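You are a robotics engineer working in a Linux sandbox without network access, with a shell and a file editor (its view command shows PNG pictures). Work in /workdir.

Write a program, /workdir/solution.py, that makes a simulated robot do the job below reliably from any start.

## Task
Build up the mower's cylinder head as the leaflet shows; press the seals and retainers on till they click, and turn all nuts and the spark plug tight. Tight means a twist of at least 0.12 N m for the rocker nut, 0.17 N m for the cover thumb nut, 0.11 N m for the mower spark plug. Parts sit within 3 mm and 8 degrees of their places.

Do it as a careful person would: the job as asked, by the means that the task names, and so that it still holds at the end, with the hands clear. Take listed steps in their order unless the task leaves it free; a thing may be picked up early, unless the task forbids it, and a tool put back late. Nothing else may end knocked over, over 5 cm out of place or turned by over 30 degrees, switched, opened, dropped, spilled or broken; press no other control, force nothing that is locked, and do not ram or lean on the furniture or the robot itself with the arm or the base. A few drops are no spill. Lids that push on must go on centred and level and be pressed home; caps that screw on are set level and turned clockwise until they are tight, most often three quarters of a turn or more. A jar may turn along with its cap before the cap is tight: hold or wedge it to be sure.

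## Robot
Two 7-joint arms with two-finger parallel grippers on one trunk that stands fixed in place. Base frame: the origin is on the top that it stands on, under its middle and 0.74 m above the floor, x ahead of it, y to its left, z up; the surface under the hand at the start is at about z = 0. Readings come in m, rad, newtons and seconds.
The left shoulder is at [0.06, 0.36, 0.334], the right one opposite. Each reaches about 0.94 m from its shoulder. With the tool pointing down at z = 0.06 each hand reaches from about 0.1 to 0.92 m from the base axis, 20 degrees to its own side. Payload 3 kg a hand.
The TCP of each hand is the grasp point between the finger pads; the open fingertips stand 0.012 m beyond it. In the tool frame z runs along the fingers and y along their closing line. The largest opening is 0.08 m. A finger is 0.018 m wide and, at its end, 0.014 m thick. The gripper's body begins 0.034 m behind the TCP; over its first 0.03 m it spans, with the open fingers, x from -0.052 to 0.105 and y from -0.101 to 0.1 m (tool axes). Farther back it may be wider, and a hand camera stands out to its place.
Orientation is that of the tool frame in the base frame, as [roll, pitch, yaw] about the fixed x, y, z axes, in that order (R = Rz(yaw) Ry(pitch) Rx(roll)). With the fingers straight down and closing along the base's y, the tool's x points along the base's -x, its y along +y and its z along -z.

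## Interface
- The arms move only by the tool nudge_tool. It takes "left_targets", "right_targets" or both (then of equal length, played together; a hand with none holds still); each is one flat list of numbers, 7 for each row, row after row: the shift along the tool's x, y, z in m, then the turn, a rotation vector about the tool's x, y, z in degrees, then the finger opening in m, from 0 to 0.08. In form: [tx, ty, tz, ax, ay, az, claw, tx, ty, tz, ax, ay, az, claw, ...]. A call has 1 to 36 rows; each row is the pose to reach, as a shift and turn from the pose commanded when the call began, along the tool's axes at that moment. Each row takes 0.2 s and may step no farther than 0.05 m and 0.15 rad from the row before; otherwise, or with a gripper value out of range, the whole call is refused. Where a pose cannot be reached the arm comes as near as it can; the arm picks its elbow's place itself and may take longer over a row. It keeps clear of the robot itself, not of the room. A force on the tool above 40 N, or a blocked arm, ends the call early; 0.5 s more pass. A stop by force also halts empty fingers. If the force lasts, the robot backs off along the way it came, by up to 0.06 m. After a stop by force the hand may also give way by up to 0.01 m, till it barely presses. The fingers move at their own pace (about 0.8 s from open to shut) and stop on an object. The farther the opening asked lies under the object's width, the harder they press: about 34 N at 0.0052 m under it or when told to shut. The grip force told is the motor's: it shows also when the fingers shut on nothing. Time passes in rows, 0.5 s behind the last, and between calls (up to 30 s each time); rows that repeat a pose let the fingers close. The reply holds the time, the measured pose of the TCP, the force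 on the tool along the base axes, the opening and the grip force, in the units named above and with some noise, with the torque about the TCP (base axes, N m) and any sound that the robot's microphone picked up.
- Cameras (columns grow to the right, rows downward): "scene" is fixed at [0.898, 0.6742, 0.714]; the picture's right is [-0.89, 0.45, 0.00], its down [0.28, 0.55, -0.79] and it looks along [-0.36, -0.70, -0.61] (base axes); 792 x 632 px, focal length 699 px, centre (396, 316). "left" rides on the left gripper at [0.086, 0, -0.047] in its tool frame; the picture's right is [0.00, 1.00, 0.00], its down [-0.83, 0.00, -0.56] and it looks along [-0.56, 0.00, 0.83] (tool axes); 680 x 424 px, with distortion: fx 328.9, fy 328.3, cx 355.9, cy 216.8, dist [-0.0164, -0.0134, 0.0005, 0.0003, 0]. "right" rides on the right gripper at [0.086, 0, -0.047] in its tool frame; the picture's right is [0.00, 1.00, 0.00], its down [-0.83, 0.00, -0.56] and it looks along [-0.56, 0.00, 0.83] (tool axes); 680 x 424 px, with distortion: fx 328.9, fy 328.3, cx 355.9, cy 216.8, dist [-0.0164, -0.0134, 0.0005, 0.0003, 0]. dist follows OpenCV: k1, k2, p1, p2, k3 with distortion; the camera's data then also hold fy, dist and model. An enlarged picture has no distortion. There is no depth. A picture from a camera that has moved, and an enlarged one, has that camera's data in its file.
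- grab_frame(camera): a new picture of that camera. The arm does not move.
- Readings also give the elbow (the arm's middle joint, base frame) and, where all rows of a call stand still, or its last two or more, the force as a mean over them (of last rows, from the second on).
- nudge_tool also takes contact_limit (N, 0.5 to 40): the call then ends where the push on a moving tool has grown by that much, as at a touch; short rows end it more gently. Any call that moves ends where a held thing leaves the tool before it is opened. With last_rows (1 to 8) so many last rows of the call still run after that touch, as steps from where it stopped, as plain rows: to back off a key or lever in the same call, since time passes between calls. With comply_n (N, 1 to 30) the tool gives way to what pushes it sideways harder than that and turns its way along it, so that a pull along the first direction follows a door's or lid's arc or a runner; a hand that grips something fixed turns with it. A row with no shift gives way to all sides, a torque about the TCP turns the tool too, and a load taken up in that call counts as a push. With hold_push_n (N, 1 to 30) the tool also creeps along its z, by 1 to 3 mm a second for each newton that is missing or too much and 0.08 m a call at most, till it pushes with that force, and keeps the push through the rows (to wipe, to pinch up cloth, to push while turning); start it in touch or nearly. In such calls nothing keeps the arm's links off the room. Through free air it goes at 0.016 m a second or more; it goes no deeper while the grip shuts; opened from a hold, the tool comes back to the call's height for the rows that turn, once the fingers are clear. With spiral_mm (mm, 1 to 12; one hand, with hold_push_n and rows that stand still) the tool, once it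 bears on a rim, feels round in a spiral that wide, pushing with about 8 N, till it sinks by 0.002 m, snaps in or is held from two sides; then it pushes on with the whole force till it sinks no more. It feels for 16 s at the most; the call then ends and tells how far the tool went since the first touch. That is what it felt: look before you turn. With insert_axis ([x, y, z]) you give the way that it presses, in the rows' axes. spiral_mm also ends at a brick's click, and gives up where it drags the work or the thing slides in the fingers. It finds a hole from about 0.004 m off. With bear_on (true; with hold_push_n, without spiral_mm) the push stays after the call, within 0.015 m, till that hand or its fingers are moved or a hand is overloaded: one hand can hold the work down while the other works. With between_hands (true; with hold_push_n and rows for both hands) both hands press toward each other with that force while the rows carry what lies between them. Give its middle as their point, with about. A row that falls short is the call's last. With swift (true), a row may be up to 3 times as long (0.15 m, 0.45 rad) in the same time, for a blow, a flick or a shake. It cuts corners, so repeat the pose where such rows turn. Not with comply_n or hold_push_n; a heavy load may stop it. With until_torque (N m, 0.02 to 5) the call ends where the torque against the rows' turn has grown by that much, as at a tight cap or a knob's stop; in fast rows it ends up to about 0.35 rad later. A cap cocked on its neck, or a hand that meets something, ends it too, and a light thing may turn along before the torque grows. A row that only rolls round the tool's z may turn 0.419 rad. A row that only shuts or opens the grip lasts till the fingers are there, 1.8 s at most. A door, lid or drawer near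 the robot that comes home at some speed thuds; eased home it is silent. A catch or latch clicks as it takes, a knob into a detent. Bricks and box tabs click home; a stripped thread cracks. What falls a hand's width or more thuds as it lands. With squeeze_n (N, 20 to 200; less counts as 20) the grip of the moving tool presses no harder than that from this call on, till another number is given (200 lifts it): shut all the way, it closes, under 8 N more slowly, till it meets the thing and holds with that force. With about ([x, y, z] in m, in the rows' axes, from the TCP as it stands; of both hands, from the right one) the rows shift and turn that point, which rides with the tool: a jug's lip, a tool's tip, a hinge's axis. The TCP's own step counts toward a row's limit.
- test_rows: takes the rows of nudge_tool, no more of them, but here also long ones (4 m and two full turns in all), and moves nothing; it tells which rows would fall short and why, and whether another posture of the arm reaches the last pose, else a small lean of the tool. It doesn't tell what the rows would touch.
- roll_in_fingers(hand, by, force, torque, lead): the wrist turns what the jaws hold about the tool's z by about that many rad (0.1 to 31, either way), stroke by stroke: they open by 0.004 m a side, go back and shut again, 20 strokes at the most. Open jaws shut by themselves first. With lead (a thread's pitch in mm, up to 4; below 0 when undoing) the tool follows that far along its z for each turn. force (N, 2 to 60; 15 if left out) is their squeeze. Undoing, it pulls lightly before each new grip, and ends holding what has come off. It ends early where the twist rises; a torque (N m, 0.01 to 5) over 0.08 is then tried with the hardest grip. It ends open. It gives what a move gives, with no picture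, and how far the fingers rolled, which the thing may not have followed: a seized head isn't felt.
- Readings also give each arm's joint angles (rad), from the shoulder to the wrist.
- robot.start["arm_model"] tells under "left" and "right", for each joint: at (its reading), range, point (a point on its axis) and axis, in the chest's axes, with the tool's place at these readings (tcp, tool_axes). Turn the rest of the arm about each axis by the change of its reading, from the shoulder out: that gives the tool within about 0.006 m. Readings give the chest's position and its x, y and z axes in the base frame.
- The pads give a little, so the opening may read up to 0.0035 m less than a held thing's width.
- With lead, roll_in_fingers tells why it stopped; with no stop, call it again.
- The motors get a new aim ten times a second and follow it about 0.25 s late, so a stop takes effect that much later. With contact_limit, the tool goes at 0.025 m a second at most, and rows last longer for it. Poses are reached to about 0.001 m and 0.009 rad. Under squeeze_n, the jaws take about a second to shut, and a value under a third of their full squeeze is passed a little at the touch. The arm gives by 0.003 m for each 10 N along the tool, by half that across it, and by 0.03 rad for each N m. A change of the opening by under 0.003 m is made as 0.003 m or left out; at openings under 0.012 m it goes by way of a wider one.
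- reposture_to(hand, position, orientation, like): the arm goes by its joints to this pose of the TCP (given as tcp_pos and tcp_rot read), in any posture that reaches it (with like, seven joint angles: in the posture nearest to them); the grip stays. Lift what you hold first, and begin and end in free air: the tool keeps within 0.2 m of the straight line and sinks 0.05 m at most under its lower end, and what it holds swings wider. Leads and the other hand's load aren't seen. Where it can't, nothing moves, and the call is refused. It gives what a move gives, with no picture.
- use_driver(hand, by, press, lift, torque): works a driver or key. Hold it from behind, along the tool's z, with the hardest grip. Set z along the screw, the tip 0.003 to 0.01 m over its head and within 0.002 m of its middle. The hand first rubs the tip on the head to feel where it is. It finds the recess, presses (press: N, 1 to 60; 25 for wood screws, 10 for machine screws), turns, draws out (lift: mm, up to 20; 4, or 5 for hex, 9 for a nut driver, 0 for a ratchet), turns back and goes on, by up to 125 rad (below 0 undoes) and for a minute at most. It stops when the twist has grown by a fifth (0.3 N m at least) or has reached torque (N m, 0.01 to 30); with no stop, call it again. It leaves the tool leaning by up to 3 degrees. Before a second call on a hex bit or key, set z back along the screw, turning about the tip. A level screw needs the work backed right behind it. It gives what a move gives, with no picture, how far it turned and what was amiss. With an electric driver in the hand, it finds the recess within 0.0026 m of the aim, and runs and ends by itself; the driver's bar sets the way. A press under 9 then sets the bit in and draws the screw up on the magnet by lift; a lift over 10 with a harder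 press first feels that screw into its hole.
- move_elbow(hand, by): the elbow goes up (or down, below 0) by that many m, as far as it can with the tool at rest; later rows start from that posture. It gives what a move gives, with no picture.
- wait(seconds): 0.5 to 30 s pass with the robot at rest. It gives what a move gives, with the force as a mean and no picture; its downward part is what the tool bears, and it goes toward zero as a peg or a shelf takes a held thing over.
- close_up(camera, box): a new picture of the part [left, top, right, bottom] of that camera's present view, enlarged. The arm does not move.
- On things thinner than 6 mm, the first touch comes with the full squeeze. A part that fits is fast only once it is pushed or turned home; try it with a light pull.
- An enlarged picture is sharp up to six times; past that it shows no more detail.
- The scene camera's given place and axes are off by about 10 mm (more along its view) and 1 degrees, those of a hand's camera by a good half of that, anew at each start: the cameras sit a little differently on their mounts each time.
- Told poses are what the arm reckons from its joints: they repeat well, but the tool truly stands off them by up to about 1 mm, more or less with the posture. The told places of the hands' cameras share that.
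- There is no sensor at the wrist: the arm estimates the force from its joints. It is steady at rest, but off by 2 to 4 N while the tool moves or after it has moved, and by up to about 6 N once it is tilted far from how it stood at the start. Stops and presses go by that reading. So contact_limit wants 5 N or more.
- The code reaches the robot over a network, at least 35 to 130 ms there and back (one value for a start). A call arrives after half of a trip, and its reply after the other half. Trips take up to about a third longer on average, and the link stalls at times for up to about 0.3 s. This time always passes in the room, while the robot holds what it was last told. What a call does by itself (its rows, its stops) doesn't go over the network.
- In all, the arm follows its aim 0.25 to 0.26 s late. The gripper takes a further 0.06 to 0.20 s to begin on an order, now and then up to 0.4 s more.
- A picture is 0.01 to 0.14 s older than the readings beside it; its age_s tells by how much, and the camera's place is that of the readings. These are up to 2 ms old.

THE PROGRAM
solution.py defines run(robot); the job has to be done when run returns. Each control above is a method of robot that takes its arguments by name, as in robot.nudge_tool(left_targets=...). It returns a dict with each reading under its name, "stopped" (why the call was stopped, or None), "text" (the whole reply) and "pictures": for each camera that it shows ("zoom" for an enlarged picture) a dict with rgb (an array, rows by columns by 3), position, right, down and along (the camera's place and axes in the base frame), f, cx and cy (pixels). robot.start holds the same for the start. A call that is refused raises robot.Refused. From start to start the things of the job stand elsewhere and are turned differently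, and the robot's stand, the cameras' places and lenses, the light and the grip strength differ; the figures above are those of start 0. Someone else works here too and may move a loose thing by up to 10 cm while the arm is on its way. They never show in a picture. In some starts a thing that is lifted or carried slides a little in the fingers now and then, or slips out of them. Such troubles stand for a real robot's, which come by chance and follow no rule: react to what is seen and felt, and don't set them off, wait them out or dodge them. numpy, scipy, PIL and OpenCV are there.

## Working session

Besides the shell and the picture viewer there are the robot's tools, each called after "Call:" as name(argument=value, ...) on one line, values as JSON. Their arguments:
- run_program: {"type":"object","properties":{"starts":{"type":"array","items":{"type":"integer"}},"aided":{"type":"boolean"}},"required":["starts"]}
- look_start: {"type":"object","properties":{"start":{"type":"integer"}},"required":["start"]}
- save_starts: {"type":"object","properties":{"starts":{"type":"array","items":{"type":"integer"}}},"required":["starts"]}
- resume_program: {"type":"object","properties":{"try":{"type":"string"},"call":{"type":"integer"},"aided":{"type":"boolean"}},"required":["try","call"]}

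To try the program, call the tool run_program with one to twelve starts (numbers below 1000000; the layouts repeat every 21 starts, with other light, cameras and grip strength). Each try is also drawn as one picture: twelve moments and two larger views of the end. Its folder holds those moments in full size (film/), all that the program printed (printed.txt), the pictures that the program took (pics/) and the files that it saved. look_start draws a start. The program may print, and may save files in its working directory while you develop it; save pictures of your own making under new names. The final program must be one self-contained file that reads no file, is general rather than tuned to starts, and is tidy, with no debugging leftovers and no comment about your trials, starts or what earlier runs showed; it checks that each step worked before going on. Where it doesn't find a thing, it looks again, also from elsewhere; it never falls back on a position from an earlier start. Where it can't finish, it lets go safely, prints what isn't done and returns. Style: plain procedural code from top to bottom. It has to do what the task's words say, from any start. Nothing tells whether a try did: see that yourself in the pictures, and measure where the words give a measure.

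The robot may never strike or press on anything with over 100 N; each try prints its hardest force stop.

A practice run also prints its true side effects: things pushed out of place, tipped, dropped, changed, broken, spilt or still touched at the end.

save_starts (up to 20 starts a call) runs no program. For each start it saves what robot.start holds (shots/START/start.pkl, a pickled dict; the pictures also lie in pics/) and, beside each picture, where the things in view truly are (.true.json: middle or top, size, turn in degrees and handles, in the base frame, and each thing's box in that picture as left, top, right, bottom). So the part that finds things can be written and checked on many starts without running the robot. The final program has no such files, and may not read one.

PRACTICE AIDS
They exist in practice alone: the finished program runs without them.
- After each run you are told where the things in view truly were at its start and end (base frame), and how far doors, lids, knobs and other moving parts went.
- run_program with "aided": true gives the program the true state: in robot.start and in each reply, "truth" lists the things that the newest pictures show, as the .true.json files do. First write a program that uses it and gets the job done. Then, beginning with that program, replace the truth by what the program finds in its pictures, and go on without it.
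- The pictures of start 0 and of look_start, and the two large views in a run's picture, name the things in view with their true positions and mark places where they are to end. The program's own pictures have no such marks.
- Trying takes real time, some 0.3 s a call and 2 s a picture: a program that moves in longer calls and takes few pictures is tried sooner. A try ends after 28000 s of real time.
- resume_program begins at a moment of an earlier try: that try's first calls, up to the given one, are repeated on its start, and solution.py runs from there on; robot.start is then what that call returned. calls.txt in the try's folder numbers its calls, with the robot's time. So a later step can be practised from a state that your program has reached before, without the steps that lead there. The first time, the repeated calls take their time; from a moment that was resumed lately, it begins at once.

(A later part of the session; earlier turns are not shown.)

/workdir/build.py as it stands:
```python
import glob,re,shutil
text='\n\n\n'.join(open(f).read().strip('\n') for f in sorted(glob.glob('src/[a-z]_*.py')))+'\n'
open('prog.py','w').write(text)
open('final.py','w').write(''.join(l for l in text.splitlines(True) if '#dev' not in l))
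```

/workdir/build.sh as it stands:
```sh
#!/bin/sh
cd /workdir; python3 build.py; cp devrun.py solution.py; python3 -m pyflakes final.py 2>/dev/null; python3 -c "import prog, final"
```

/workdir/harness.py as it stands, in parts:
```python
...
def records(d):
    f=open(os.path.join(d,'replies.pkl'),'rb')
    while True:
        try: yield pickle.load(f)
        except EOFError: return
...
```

View /workdir/pics/b.png

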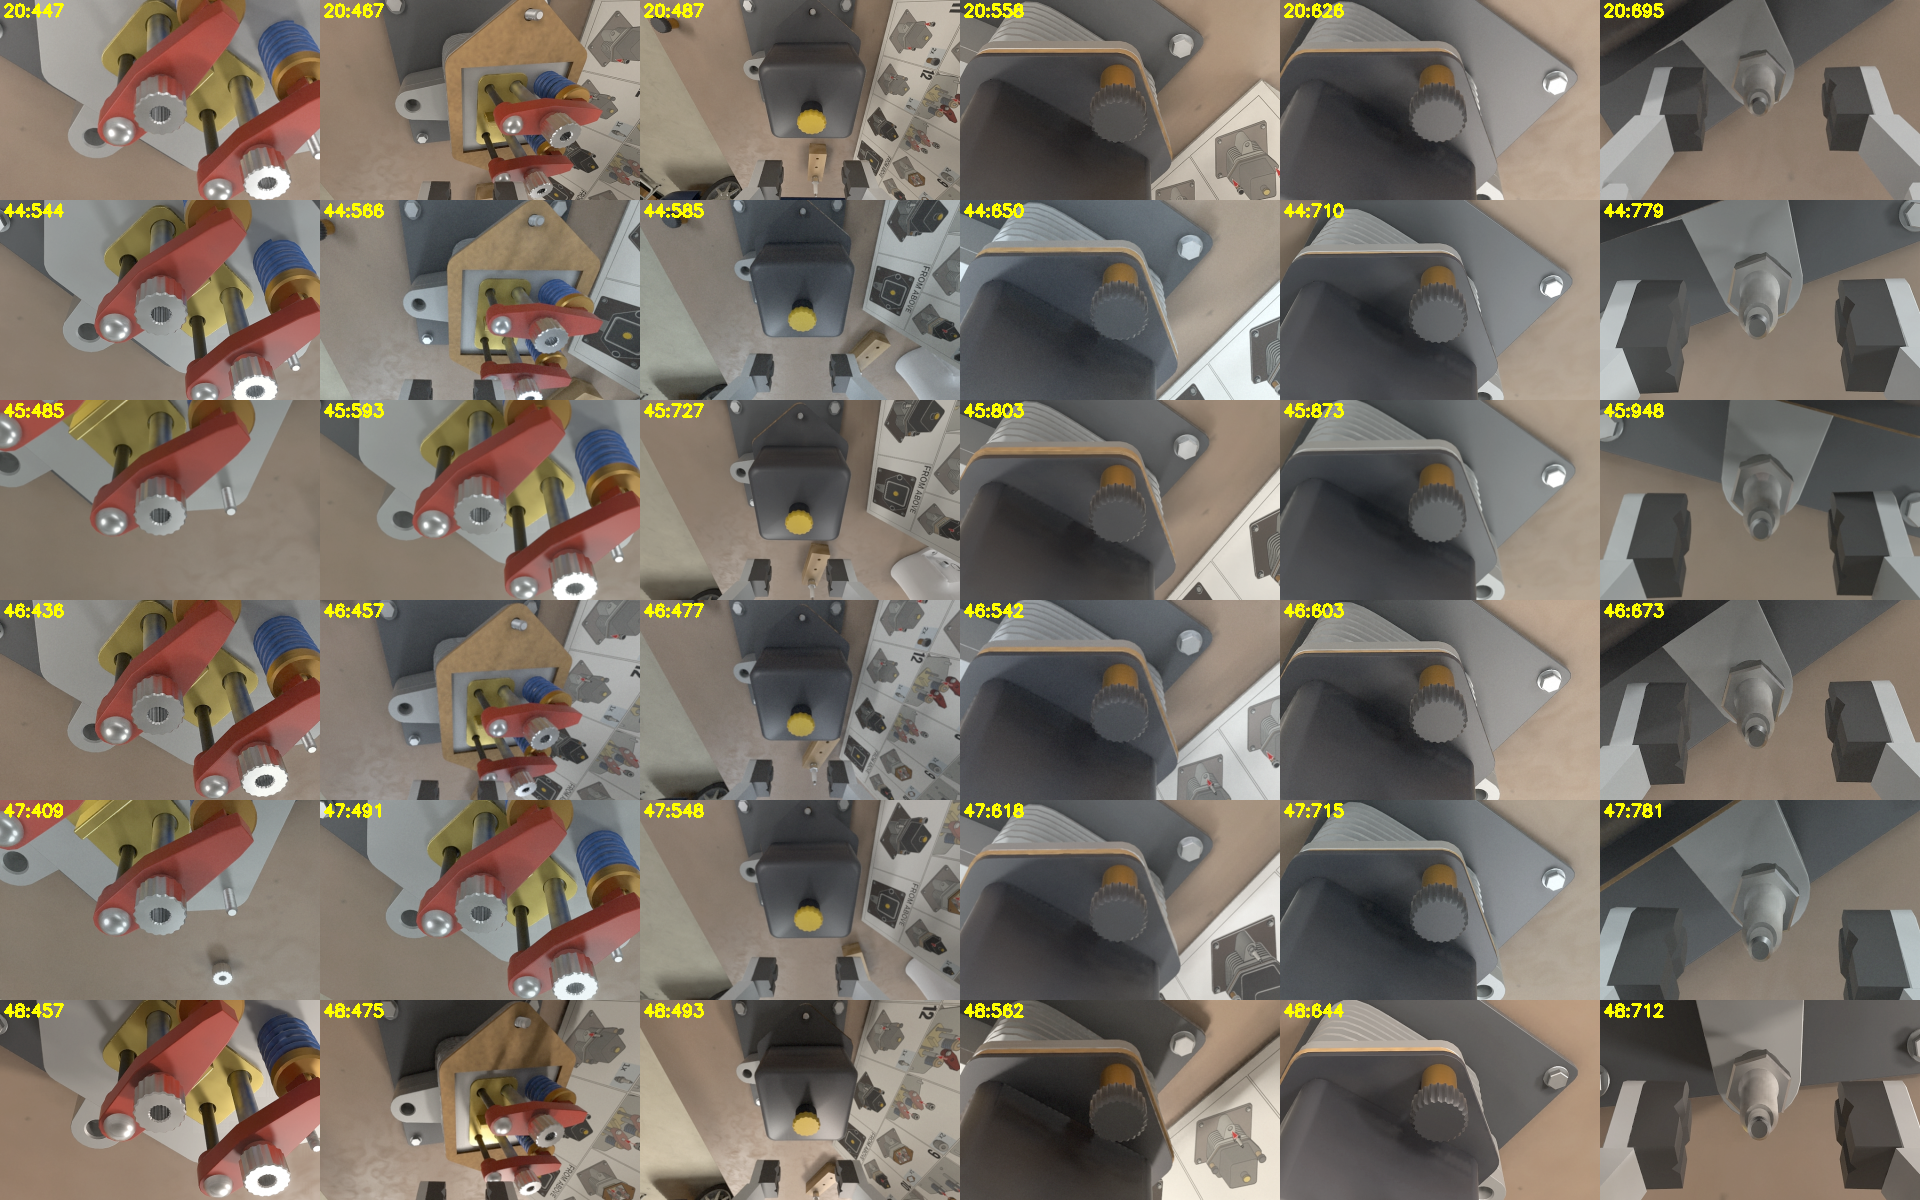

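View /workdir/pics/a.png

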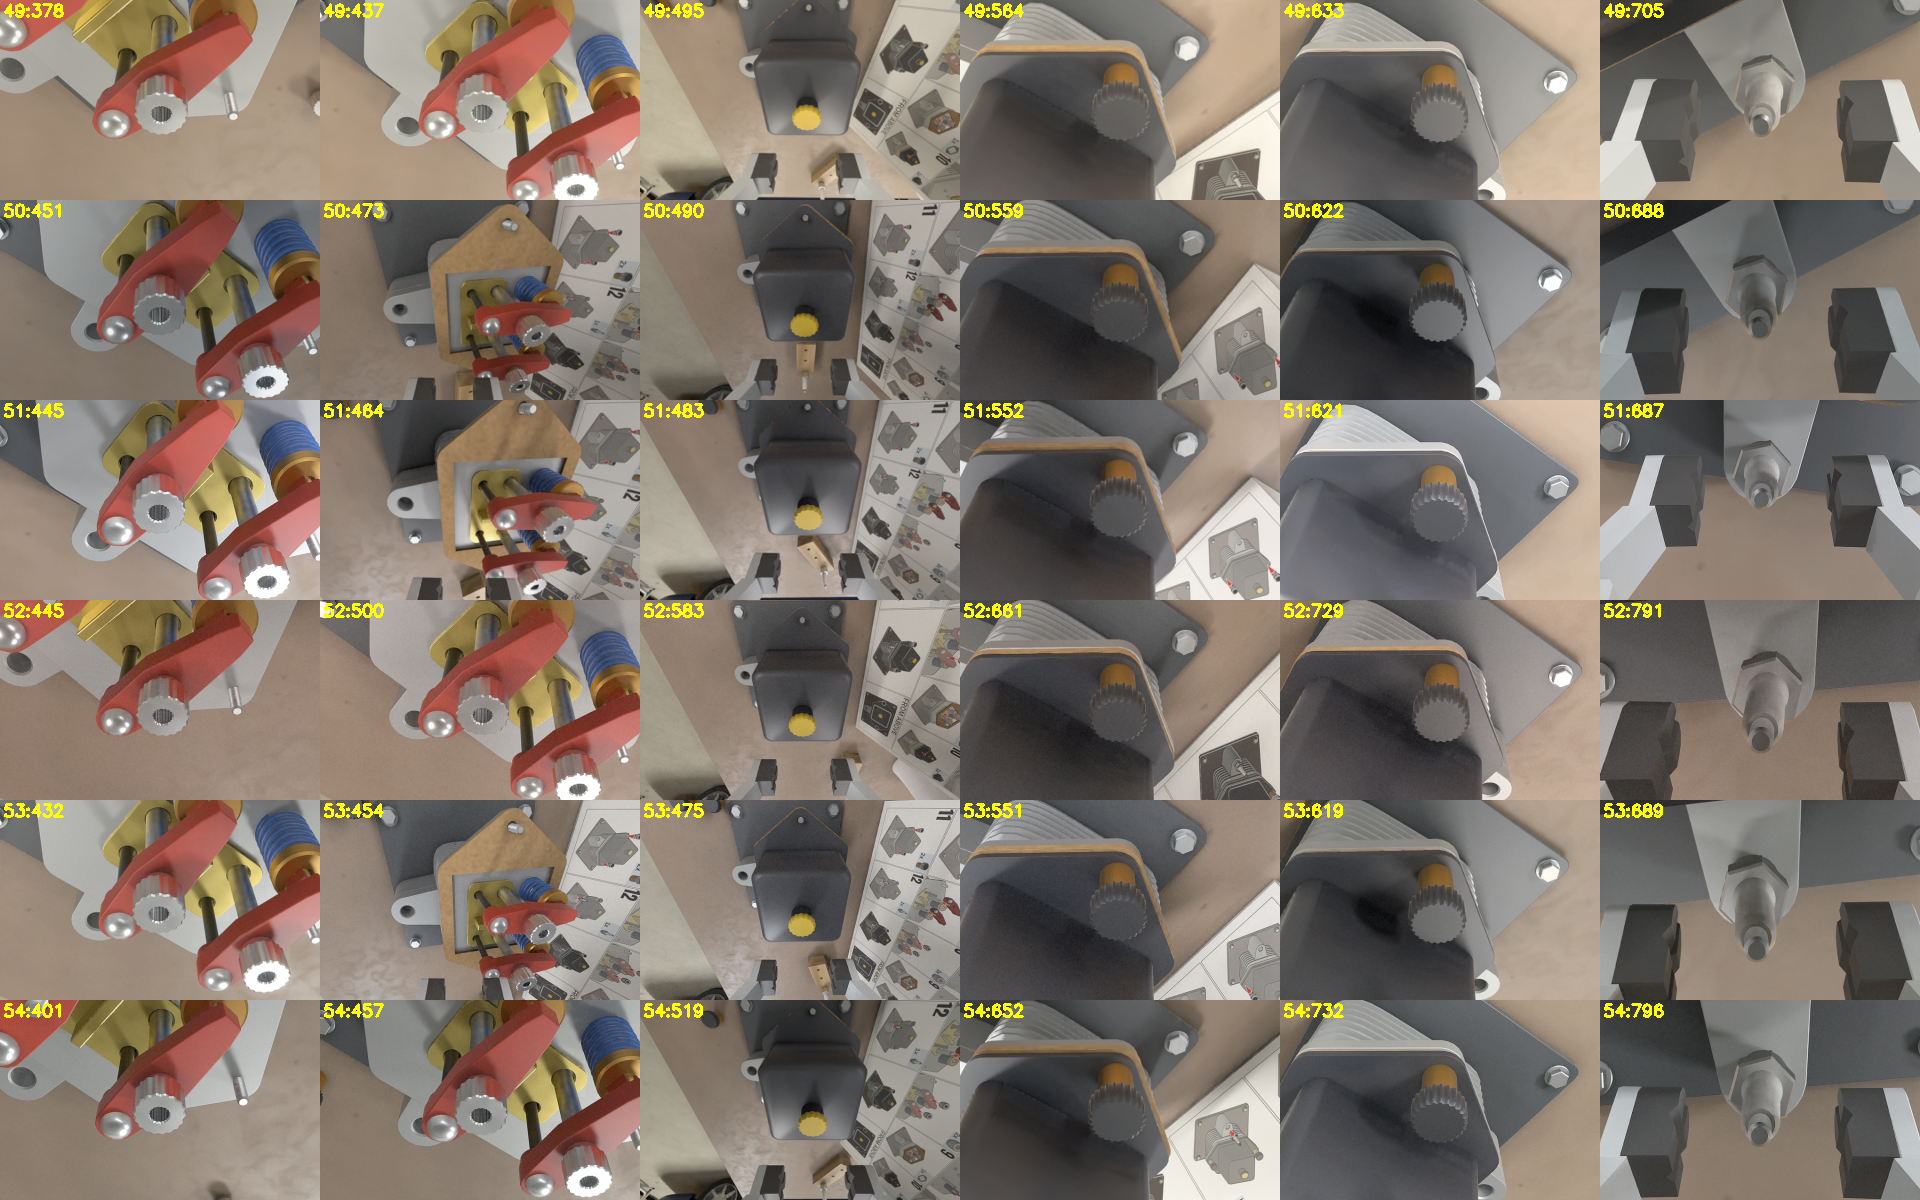

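```bash
cd /workdir; cat > t41.py <<'E'
"""right arm's joints while it turns its thumb nut"""
import sys,glob,harness,numpy as np
np.set_printoptions(linewidth=200,suppress=True,precision=2)
for d in sorted(sum([glob.glob('runs/'+a) for a in sys.argv[2:]],[])):
    n=0; rows=[]
    for nm,kw,r in harness.records(d):
        if nm=='start': st=r; continue
        if 'refused' in r: continue
        n+=1
        if nm=='nudge_tool' and 'right_targets' in kw:
            p=np.array(r['right_tcp_pos'])*1000
            if abs(p[0]-415)<6 and 120<p[2]<142 and abs(abs(r['right_tcp_rot'][0])-3.14)<0.06 and abs(r['right_tcp_rot'][1])<0.06 and min(abs(p[1]+140),abs(p[1]+40),abs(p[1]-60))<6:
                rows.append((n,p,np.degrees(r['right_tcp_rot'][2]),np.array(r['right_joint angles']),np.array(r['right_elbow'])*1000,len(kw['right_targets'])//7,str(r['stopped'])[:60]))
    if not rows: continue
    if sys.argv[1]=='v':
        for x in rows: print(*x)
    else:
        P=np.array([x[1] for x in rows]); J=np.array([x[3] for x in rows])
        print(d[5:],len(rows),'y %.0f'%P[0,1],'z',P[5:,2].min().round(1),P[5:,2].max().round(1),'J0',J[0],'Jend',J[-1],'elbow',rows[0][4].round(),rows[-1][4].round(),sum('limit' in x[6] for x in rows))
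m=st['arm_model']['right']
print([j['range'] for j in m['joints']] if 'joints' in m else m)
E
python3 t41.py s '035_*' '031_*'; python3 t41.py v 035_start273 | cut -c1-200
```

```text
031_start101 58 y -141 z 130.6 133.2 J0 [ 0.51 -0.01  0.05  2.68 -0.02  0.47 -0.99] Jend [ 0.25  0.02  0.3   2.67 -0.02  0.45 -1.61] elbow [ 129. -317.  650.] [ 135. -315.  649.] 0
031_start102 49 y -40 z 130.4 132.5 J0 [ 0.26  0.16  0.46  2.48 -0.13  0.53 -0.74] Jend [ 0.21  0.18  0.51  2.48 -0.17  0.52 -1.33] elbow [ 169. -294.  635.] [ 176. -295.  632.] 0
031_start103 48 y -139 z 130.6 137.5 J0 [ 0.04  0.    0.51  2.67  0.01  0.47 -1.02] Jend [ 0.25  0.02  0.3   2.68 -0.02  0.44 -1.62] elbow [ 131. -317.  650.] [ 135. -315.  649.] 0
031_start105 40 y -139 z 130.8 132.2 J0 [ 0.19  0.01  0.37  2.67 -0.04  0.47 -0.98] Jend [ 0.25  0.02  0.3   2.67 -0.    0.46 -1.64] elbow [ 134. -316.  649.] [ 136. -315.  649.] 0
031_start106 46 y -39 z 128.7 136.2 J0 [ 0.21  0.17  0.51  2.47 -0.17  0.53 -0.72] Jend [ 0.21  0.18  0.51  2.47 -0.18  0.52 -1.32] elbow [ 173. -295.  634.] [ 177. -294.  632.] 0
031_start107 42 y -40 z 129.9 133.3 J0 [ 0.08  0.18  0.63  2.47 -0.21  0.54 -0.68] Jend [ 0.15  0.19  0.56  2.47 -0.2   0.52 -1.31] elbow [ 177. -302.  633.] [ 179. -297.  632.] 0
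031_start108 46 y -40 z 130.2 132.6 J0 [ 0.21  0.16  0.5   2.47 -0.15  0.53 -0.73] Jend [ 0.2   0.18  0.51  2.48 -0.17  0.52 -1.33] elbow [ 172. -295.  634.] [ 177. -295.  632.] 0
031_start109 47 y -140 z 130.7 132.6 J0 [-0.03 -0.    0.59  2.68 -0.01  0.46 -1.01] Jend [ 0.24  0.02  0.31  2.68 -0.01  0.44 -1.62] elbow [ 129. -316.  650.] [ 137. -315.  648.] 0
031_start110 42 y -40 z 130.2 133.6 J0 [ 0.18  0.17  0.54  2.47 -0.17  0.54 -0.73] Jend [ 0.2   0.19  0.51  2.46 -0.19  0.52 -1.33] elbow [ 174. -297.  634.] [ 179. -295.  631.] 0
031_start27 55 y -141 z 127.2 135.1 J0 [ 0.31  0.01  0.24  2.66 -0.04  0.49 -0.99] Jend [ 0.24  0.02  0.31  2.68 -0.02  0.45 -1.63] elbow [ 133. -316.  649.] [ 136. -316.  649.] 0
035_start264 47 y -139 z 130.0 134.0 J0 [ 0.29  0.    0.27  2.67  0.01  0.47 -1.01] Jend [ 0.26  0.02  0.3   2.67 -0.01  0.46 -1.61] elbow [ 131. -316.  650.] [ 135. -315.  649.] 0
035_start265 53 y -140 z 128.5 133.1 J0 [ 0.17  0.01  0.39  2.66 -0.02  0.48 -1.01] Jend [ 0.24  0.02  0.31  2.67 -0.    0.45 -1.64] elbow [ 133. -316.  649.] [ 137. -315.  648.] 0
035_start266 44 y -41 z 130.0 138.8 J0 [ 0.16  0.17  0.55  2.48 -0.18  0.53 -0.7 ] Jend [ 0.2   0.18  0.52  2.47 -0.18  0.52 -1.32] elbow [ 173. -298.  634.] [ 178. -295.  631.] 0
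035_start267 47 y 60 z 130.4 133.4 J0 [ 0.77  0.3   0.1   2.22 -0.06  0.62 -0.67] Jend [ 0.67  0.32  0.2   2.22 -0.12  0.6  -1.24] elbow [ 179. -234.  611.] [ 189. -238.  608.] 0
035_start268 60 y -140 z 130.6 133.6 J0 [-0.07 -0.    0.63  2.67  0.02  0.47 -1.04] Jend [ 0.24  0.02  0.31  2.67 -0.01  0.45 -1.62] elbow [ 130. -317.  650.] [ 136. -315.  648.] 0
035_start269 52 y -140 z 129.2 134.7 J0 [ 0.4   0.    0.16  2.67  0.    0.47 -1.02] Jend [ 0.24  0.02  0.31  2.67 -0.01  0.45 -1.63] elbow [ 131. -316.  650.] [ 136. -315.  648.] 0
035_start270 66 y -40 z 129.2 134.0 J0 [ 0.47  0.15  0.26  2.47 -0.07  0.53 -0.78] Jend [ 0.27  0.17  0.44  2.48 -0.16  0.5  -1.33] elbow [ 163. -284.  634.] [ 174. -291.  632.] 0
035_start271 45 y -140 z 130.0 132.4 J0 [ 0.11  0.    0.45  2.67  0.01  0.47 -1.03] Jend [ 0.25  0.02  0.3   2.67 -0.02  0.45 -1.61] elbow [ 131. -317.  650.] [ 138. -315.  648.] 0
035_start273 50 y -139 z 130.2 138.2 J0 [-0.03  0.    0.58  2.67  0.    0.47 -1.02] Jend [ 0.26  0.02  0.29  2.67 -0.01  0.45 -1.62] elbow [ 131. -317.  650.] [ 136. -315.  649.] 0
035_start274 46 y -40 z 131.2 133.0 J0 [ 0.56  0.15  0.17  2.47 -0.07  0.54 -0.79] Jend [ 0.46  0.16  0.26  2.48 -0.09  0.52 -1.39] elbow [ 161. -281.  634.] [ 166. -283.  633.] 0
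035_start275 46 y -39 z 131.5 134.3 J0 [ 0.04  0.18  0.67  2.47 -0.22  0.54 -0.68] Jend [ 0.13  0.19  0.58  2.47 -0.2   0.52 -1.31] elbow [ 178. -304.  633.] [ 180. -299.  631.] 0
035_start276 48 y -39 z 130.7 134.3 J0 [ 0.4   0.15  0.32  2.47 -0.1   0.53 -0.78] Jend [ 0.28  0.18  0.44  2.47 -0.16  0.52 -1.34] elbow [ 165. -287.  634.] [ 175. -291.  632.] 0
{'at': [0.33406, -0.02147, 0.08378, 2.01778, 0.0014, 1.14424, 0.41696], 'range': [[-2.86234, 2.86234], [-1.72788, 1.72788], [-2.86234, 2.86234], [0.10472, 3.03687], [-2.86234, 2.86234], [-0.57596, 3.12414], [-3.64774, 2.07694]], 'point': [[0.06, -0.36, 0.0], [0.06, -0.36, 0.0], [0.0536, -0.3622, 0.316], [0.129, -0.3288, 0.3177], [0.4798, -0.1732, 0.2344], [0.4798, -0.1732, 0.2344], [0.5604, -0.1376, 0.1274]], 'axis': [[0.0, 0.0, 1.0], [-0.3278, 0.9447, 0.0], [-0.0203, -0.007, 0.9998], [-0.4057, 0.914, -0.0018], [0.8328, 0.3688, -0.4128], [-0.4051, 0.9143, -0.0005], [0.0011, 0.0, -1.0]], 'slides': [False, False, False, False, False, False, False], 'tcp': [0.5605, -0.1376, 0.0274], 'tool_axes': [[-1.0, -0.0001, -0.0011], [-0.0001, 1.0, 0.0], [0.0011, 0.0, -1.0]]}
447 [ 415.6 -139.1  137.9] -89.89707805602616 [-0.03  0.    0.58  2.67  0.    0.47 -1.02] [ 131.  -317.   649.8] 2 None
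448 [ 415.3 -139.5  132.6] -90.01166961505233 [-0.03  0.02  0.58  2.67 -0.02  0.45 -1.  ] [ 136.1 -317.1  649.1] 2 stopped in row 2 (right hand): the force on the tool changed
449 [ 415.4 -139.5  132.5] -124.90479933851947 [-0.01  0.02  0.56  2.67 -0.02  0.45 -0.39] [ 136.1 -317.1  649.1] 5 None
450 [ 415.4 -139.5  132.5] -124.90479933851947 [-0.01  0.02  0.56  2.67 -0.02  0.45 -0.39] [ 136.1 -317.1  649.1] 3 None
451 [ 415.4 -139.5  132.5] -124.90479933851947 [-0.01  0.02  0.56  2.67 -0.02  0.45 -0.39] [ 136.1 -317.1  649.1] 1 None
452 [ 415.4 -139.5  132.5] -124.90479933851947 [-0.01  0.02  0.56  2.67 -0.02  0.45 -0.39] [ 136.1 -317.1  649.1] 1 None
453 [ 415.6 -139.4  132.2] -55.00394833255903 [-0.02  0.02  0.57  2.67 -0.03  0.45 -1.61] [ 136.9 -316.8  648. ] 10 None
454 [ 415.7 -139.2  133. ] -54.88935677353286 [ 0.08  0.02  0.47  2.67 -0.02  0.46 -1.61] [ 135.9 -315.9  649. ] 32 None
455 [ 415.8 -139.   132.3] -55.00394833255903 [ 0.14  0.02  0.41  2.67 -0.03  0.45 -1.6 ] [ 137.1 -316.1  648. ] 32 None
456 [ 415.6 -139.1  132.3] -54.7747652145067 [ 0.18  0.02  0.38  2.67 -0.02  0.45 -1.61] [ 136.  -316.1  647.9] 32 None
457 [ 415.7 -139.   132.6] -54.88935677353286 [ 0.21  0.02  0.35  2.67 -0.02  0.45 -1.61] [ 136.1 -315.   649. ] 32 None
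458 [ 415.5 -139.2  132.6] -54.832060994019784 [ 0.22  0.02  0.33  2.67 -0.02  0.45 -1.62] [ 136.1 -315.   649. ] 32 None
459 [ 415.7 -139.2  132.3] -54.60287787596745 [ 0.24  0.02  0.32  2.67 -0.02  0.46 -1.62] [ 135.9 -315.2  648. ] 32 None
460 [ 415.6 -139.2  132.5] -54.88935677353286 [ 0.24  0.02  0.31  2.67 -0.01  0.45 -1.62] [ 136.1 -315.   649.2] 32 None
461 [ 415.8 -138.6  132.3] -54.7747652145067 [ 0.25  0.02  0.31  2.67 -0.02  0.45 -1.61] [ 136.1 -315.   648. ] 32 None
462 [ 415.9 -138.8  132.3] -54.88935677353286 [ 0.24  0.02  0.31  2.67 -0.01  0.45 -1.62] [ 136.1 -315.   648. ] 8 None
463 [ 415.5 -139.1  132.3] -54.7747652145067 [ 0.25  0.02  0.31  2.67 -0.01  0.45 -1.62] [ 136.1 -315.2  649. ] 8 None
464 [ 415.9 -139.   133.1] -54.7747652145067 [ 0.25  0.02  0.31  2.67 -0.01  0.45 -1.62] [ 136.1 -315.2  649. ] 8 None
465 [ 415.6 -139.1  132.8] -54.7747652145067 [ 0.25  0.02  0.3   2.67 -0.01  0.45 -1.63] [ 136.1 -315.2  649. ] 8 None
466 [ 415.8 -139.2  132.4] -54.71746943499362 [ 0.25  0.02  0.3   2.67 -0.01  0.45 -1.63] [ 136.  -314.8  648. ] 8 None
467 [ 416.1 -138.8  132.2] -54.71746943499362 [ 0.25  0.02  0.3   2.67 -0.01  0.45 -1.62] [ 136.  -314.8  648. ] 8 None
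468 [ 415.7 -139.2  132.2] -54.71746943499362 [ 0.25  0.02  0.3   2.67 -0.01  0.45 -1.62] [ 136.  -314.8  648. ] 8 None
469 [ 415.7 -139.2  132.6] -60.38975160678877 [ 0.25  0.02  0.3   2.67 -0.01  0.45 -1.52] [ 136.1 -315.   648.8] 2 None
470 [ 415.3 -139.8  131.5] -60.21786426824952 [ 0.25  0.02  0.3   2.67 -0.02  0.45 -1.52] [ 136.9 -315.   647.9] 1 None
471 [ 415.4 -139.8  131.1] -60.56163894532801 [ 0.25  0.02  0.3   2.67 -0.03  0.45 -1.5 ] [ 136.9 -315.   647.9] 6 stopped in row 2 (right hand): the torque grew by the amount
472 [ 415.3 -139.8  131.2] -60.50434316581494 [ 0.25  0.02  0.3   2.67 -0.02  0.45 -1.51] [ 136.9 -315.   647.9] 1 None
473 [ 415.3 -139.5  132.3] -55.11853989158519 [ 0.25  0.02  0.3   2.67 -0.02  0.45 -1.61] [ 136.  -315.1  648.9] 2 None
474 [ 415.2 -139.1  132.1] -54.488286316941284 [ 0.25  0.02  0.3   2.67 -0.02  0.45 -1.62] [ 136.  -315.1  648.9] 8 None
475 [ 415.3 -139.2  132.1] -55.4050187891506 [ 0.25  0.02  0.3   2.67 -0.02  0.45 -1.61] [ 136.  -315.1  648.9] 2 None
476 [ 415.1 -139.   132.2] -55.29042723012444 [ 0.25  0.02  0.3   2.67 -0.02  0.46 -1.61] [ 136.  -315.1  648. ] 8 None
477 [ 415.1 -139.2  132. ] -55.11853989158519 [ 0.25  0.02  0.3   2.67 -0.01  0.46 -1.62] [ 136.  -315.1  648. ] 8 None
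478 [ 415.2 -139.4  132.5] -60.38975160678877 [ 0.25  0.02  0.3   2.67 -0.03  0.46 -1.51] [ 134.9 -314.9  649. ] 2 None
479 [ 415.2 -139.5  132.5] -60.38975160678877 [ 0.25  0.02  0.3   2.68  0.    0.45 -1.53] [ 134.9 -314.9  649. ] 2 None
480 [ 415.1 -139.3  131.9] -60.50434316581494 [ 0.25  0.02  0.3   2.67  0.02  0.45 -1.55] [ 135.9 -315.   648. ] 1 None
481 [ 415.8 -138.8  135.8] -120.60761587503829 [ 0.27  0.01  0.29  2.67  0.03  0.46 -0.51] [ 133.  -316.1  649. ] 6 None
482 [ 416.2 -138.1  138.2] -120.72220743406447 [ 0.27  0.    0.29  2.67  0.03  0.47 -0.5 ] [ 130.9 -315.9  650. ] 1 stopped in row 1 (right hand): the force on the tool passed 
483 [ 415.3 -138.9  132.7] -59.98868115019719 [ 0.26  0.02  0.3   2.67 -0.02  0.46 -1.52] [ 135.9 -315.   648.9] 9 None
484 [ 415.1 -139.6  131.1] -59.98868115019719 [ 0.26  0.02  0.3   2.67 -0.02  0.44 -1.53] [ 136.  -315.   647.9] 1 None
485 [ 415.1 -139.5  134.4] -120.20654541844671 [ 0.27  0.01  0.28  2.68  0.    0.45 -0.49] [ 132.9 -316.1  649. ] 6 None
486 [ 415.1 -139.9  137.3] -120.8940947726037 [ 0.27  0.    0.28  2.68  0.02  0.46 -0.5 ] [ 129.9 -317.   649.9] 1 stopped in row 1 (right hand): the force on the tool passed 
487 [ 415.4 -138.7  133.2] -59.87408959117102 [ 0.27  0.02  0.29  2.67 -0.01  0.46 -1.53] [ 135.1 -315.   649.1] 9 None
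488 [ 414.6 -138.6  134.7] -59.816793811657945 [ 0.27  0.01  0.29  2.67  0.01  0.46 -1.55] [ 134.2 -315.   649. ] 1 None
489 [ 415.1 -138.9  130.2] -83.76642964812635 [ 0.27  0.03  0.28  2.67 -0.05  0.46 -1.08] [ 138.9 -314.1  647.9] 6 stopped in row 3 (right hand): the torque grew by the amount
490 [ 415.4 -138.6  130.3] -83.70913386861328 [ 0.27  0.03  0.28  2.66 -0.04  0.46 -1.09] [ 138.9 -314.1  647.9] 1 None
491 [ 415.2 -139.   134.2] -55.51961034817677 [ 0.26  0.01  0.29  2.68  0.01  0.45 -1.63] [ 134.1 -315.9  648.9] 5 None
492 [ 414.9 -139.7  132.4] -55.00394833255903 [ 0.26  0.02  0.29  2.67 -0.02  0.45 -1.61] [ 134.9 -315.   649. ] 2 None
493 [ 415.4 -139.9  132.3] -54.4309905374282 [ 0.26  0.02  0.29  2.67 -0.01  0.45 -1.63] [ 136.  -315.1  649.1] 8 None
494 [ 414.6 -139.   132.4] -55.4050187891506 [ 0.26  0.02  0.29  2.67 -0.01  0.45 -1.61] [ 135.  -315.1  649. ] 2 None
495 [ 415.  -139.2  132.3] -55.23313145061136 [ 0.26  0.02  0.29  2.67 -0.02  0.46 -1.61] [ 136.1 -315.   649.1] 8 None
496 [ 415.2 -138.9  132.3] -54.832060994019784 [ 0.26  0.02  0.29  2.67 -0.01  0.45 -1.62] [ 136.1 -315.   649.1] 8 None
{'at': [-0.05864, -0.1597, -0.0171, 2.14641, -0.00262, 1.15262, -0.0761], 'range': [[-2.86234, 2.86234], [-1.72788, 1.72788], [-2.86234, 2.86234], [0.10472, 3.03687], [-2.86234, 2.86234], [-0.57596, 3
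```

```bash
cd /workdir; cp solution.py final_036.py; ./build.sh; head -30 solution.py
```

```text
import sys; sys.path.insert(0,'/workdir')
import harness, shutil
def run(robot):
    shutil.copy('/workdir/prog.py','prog.py'); P=harness.load('prog.py'); robot=harness.Logged(robot); harness.attach(P,robot); P.run(robot)
```

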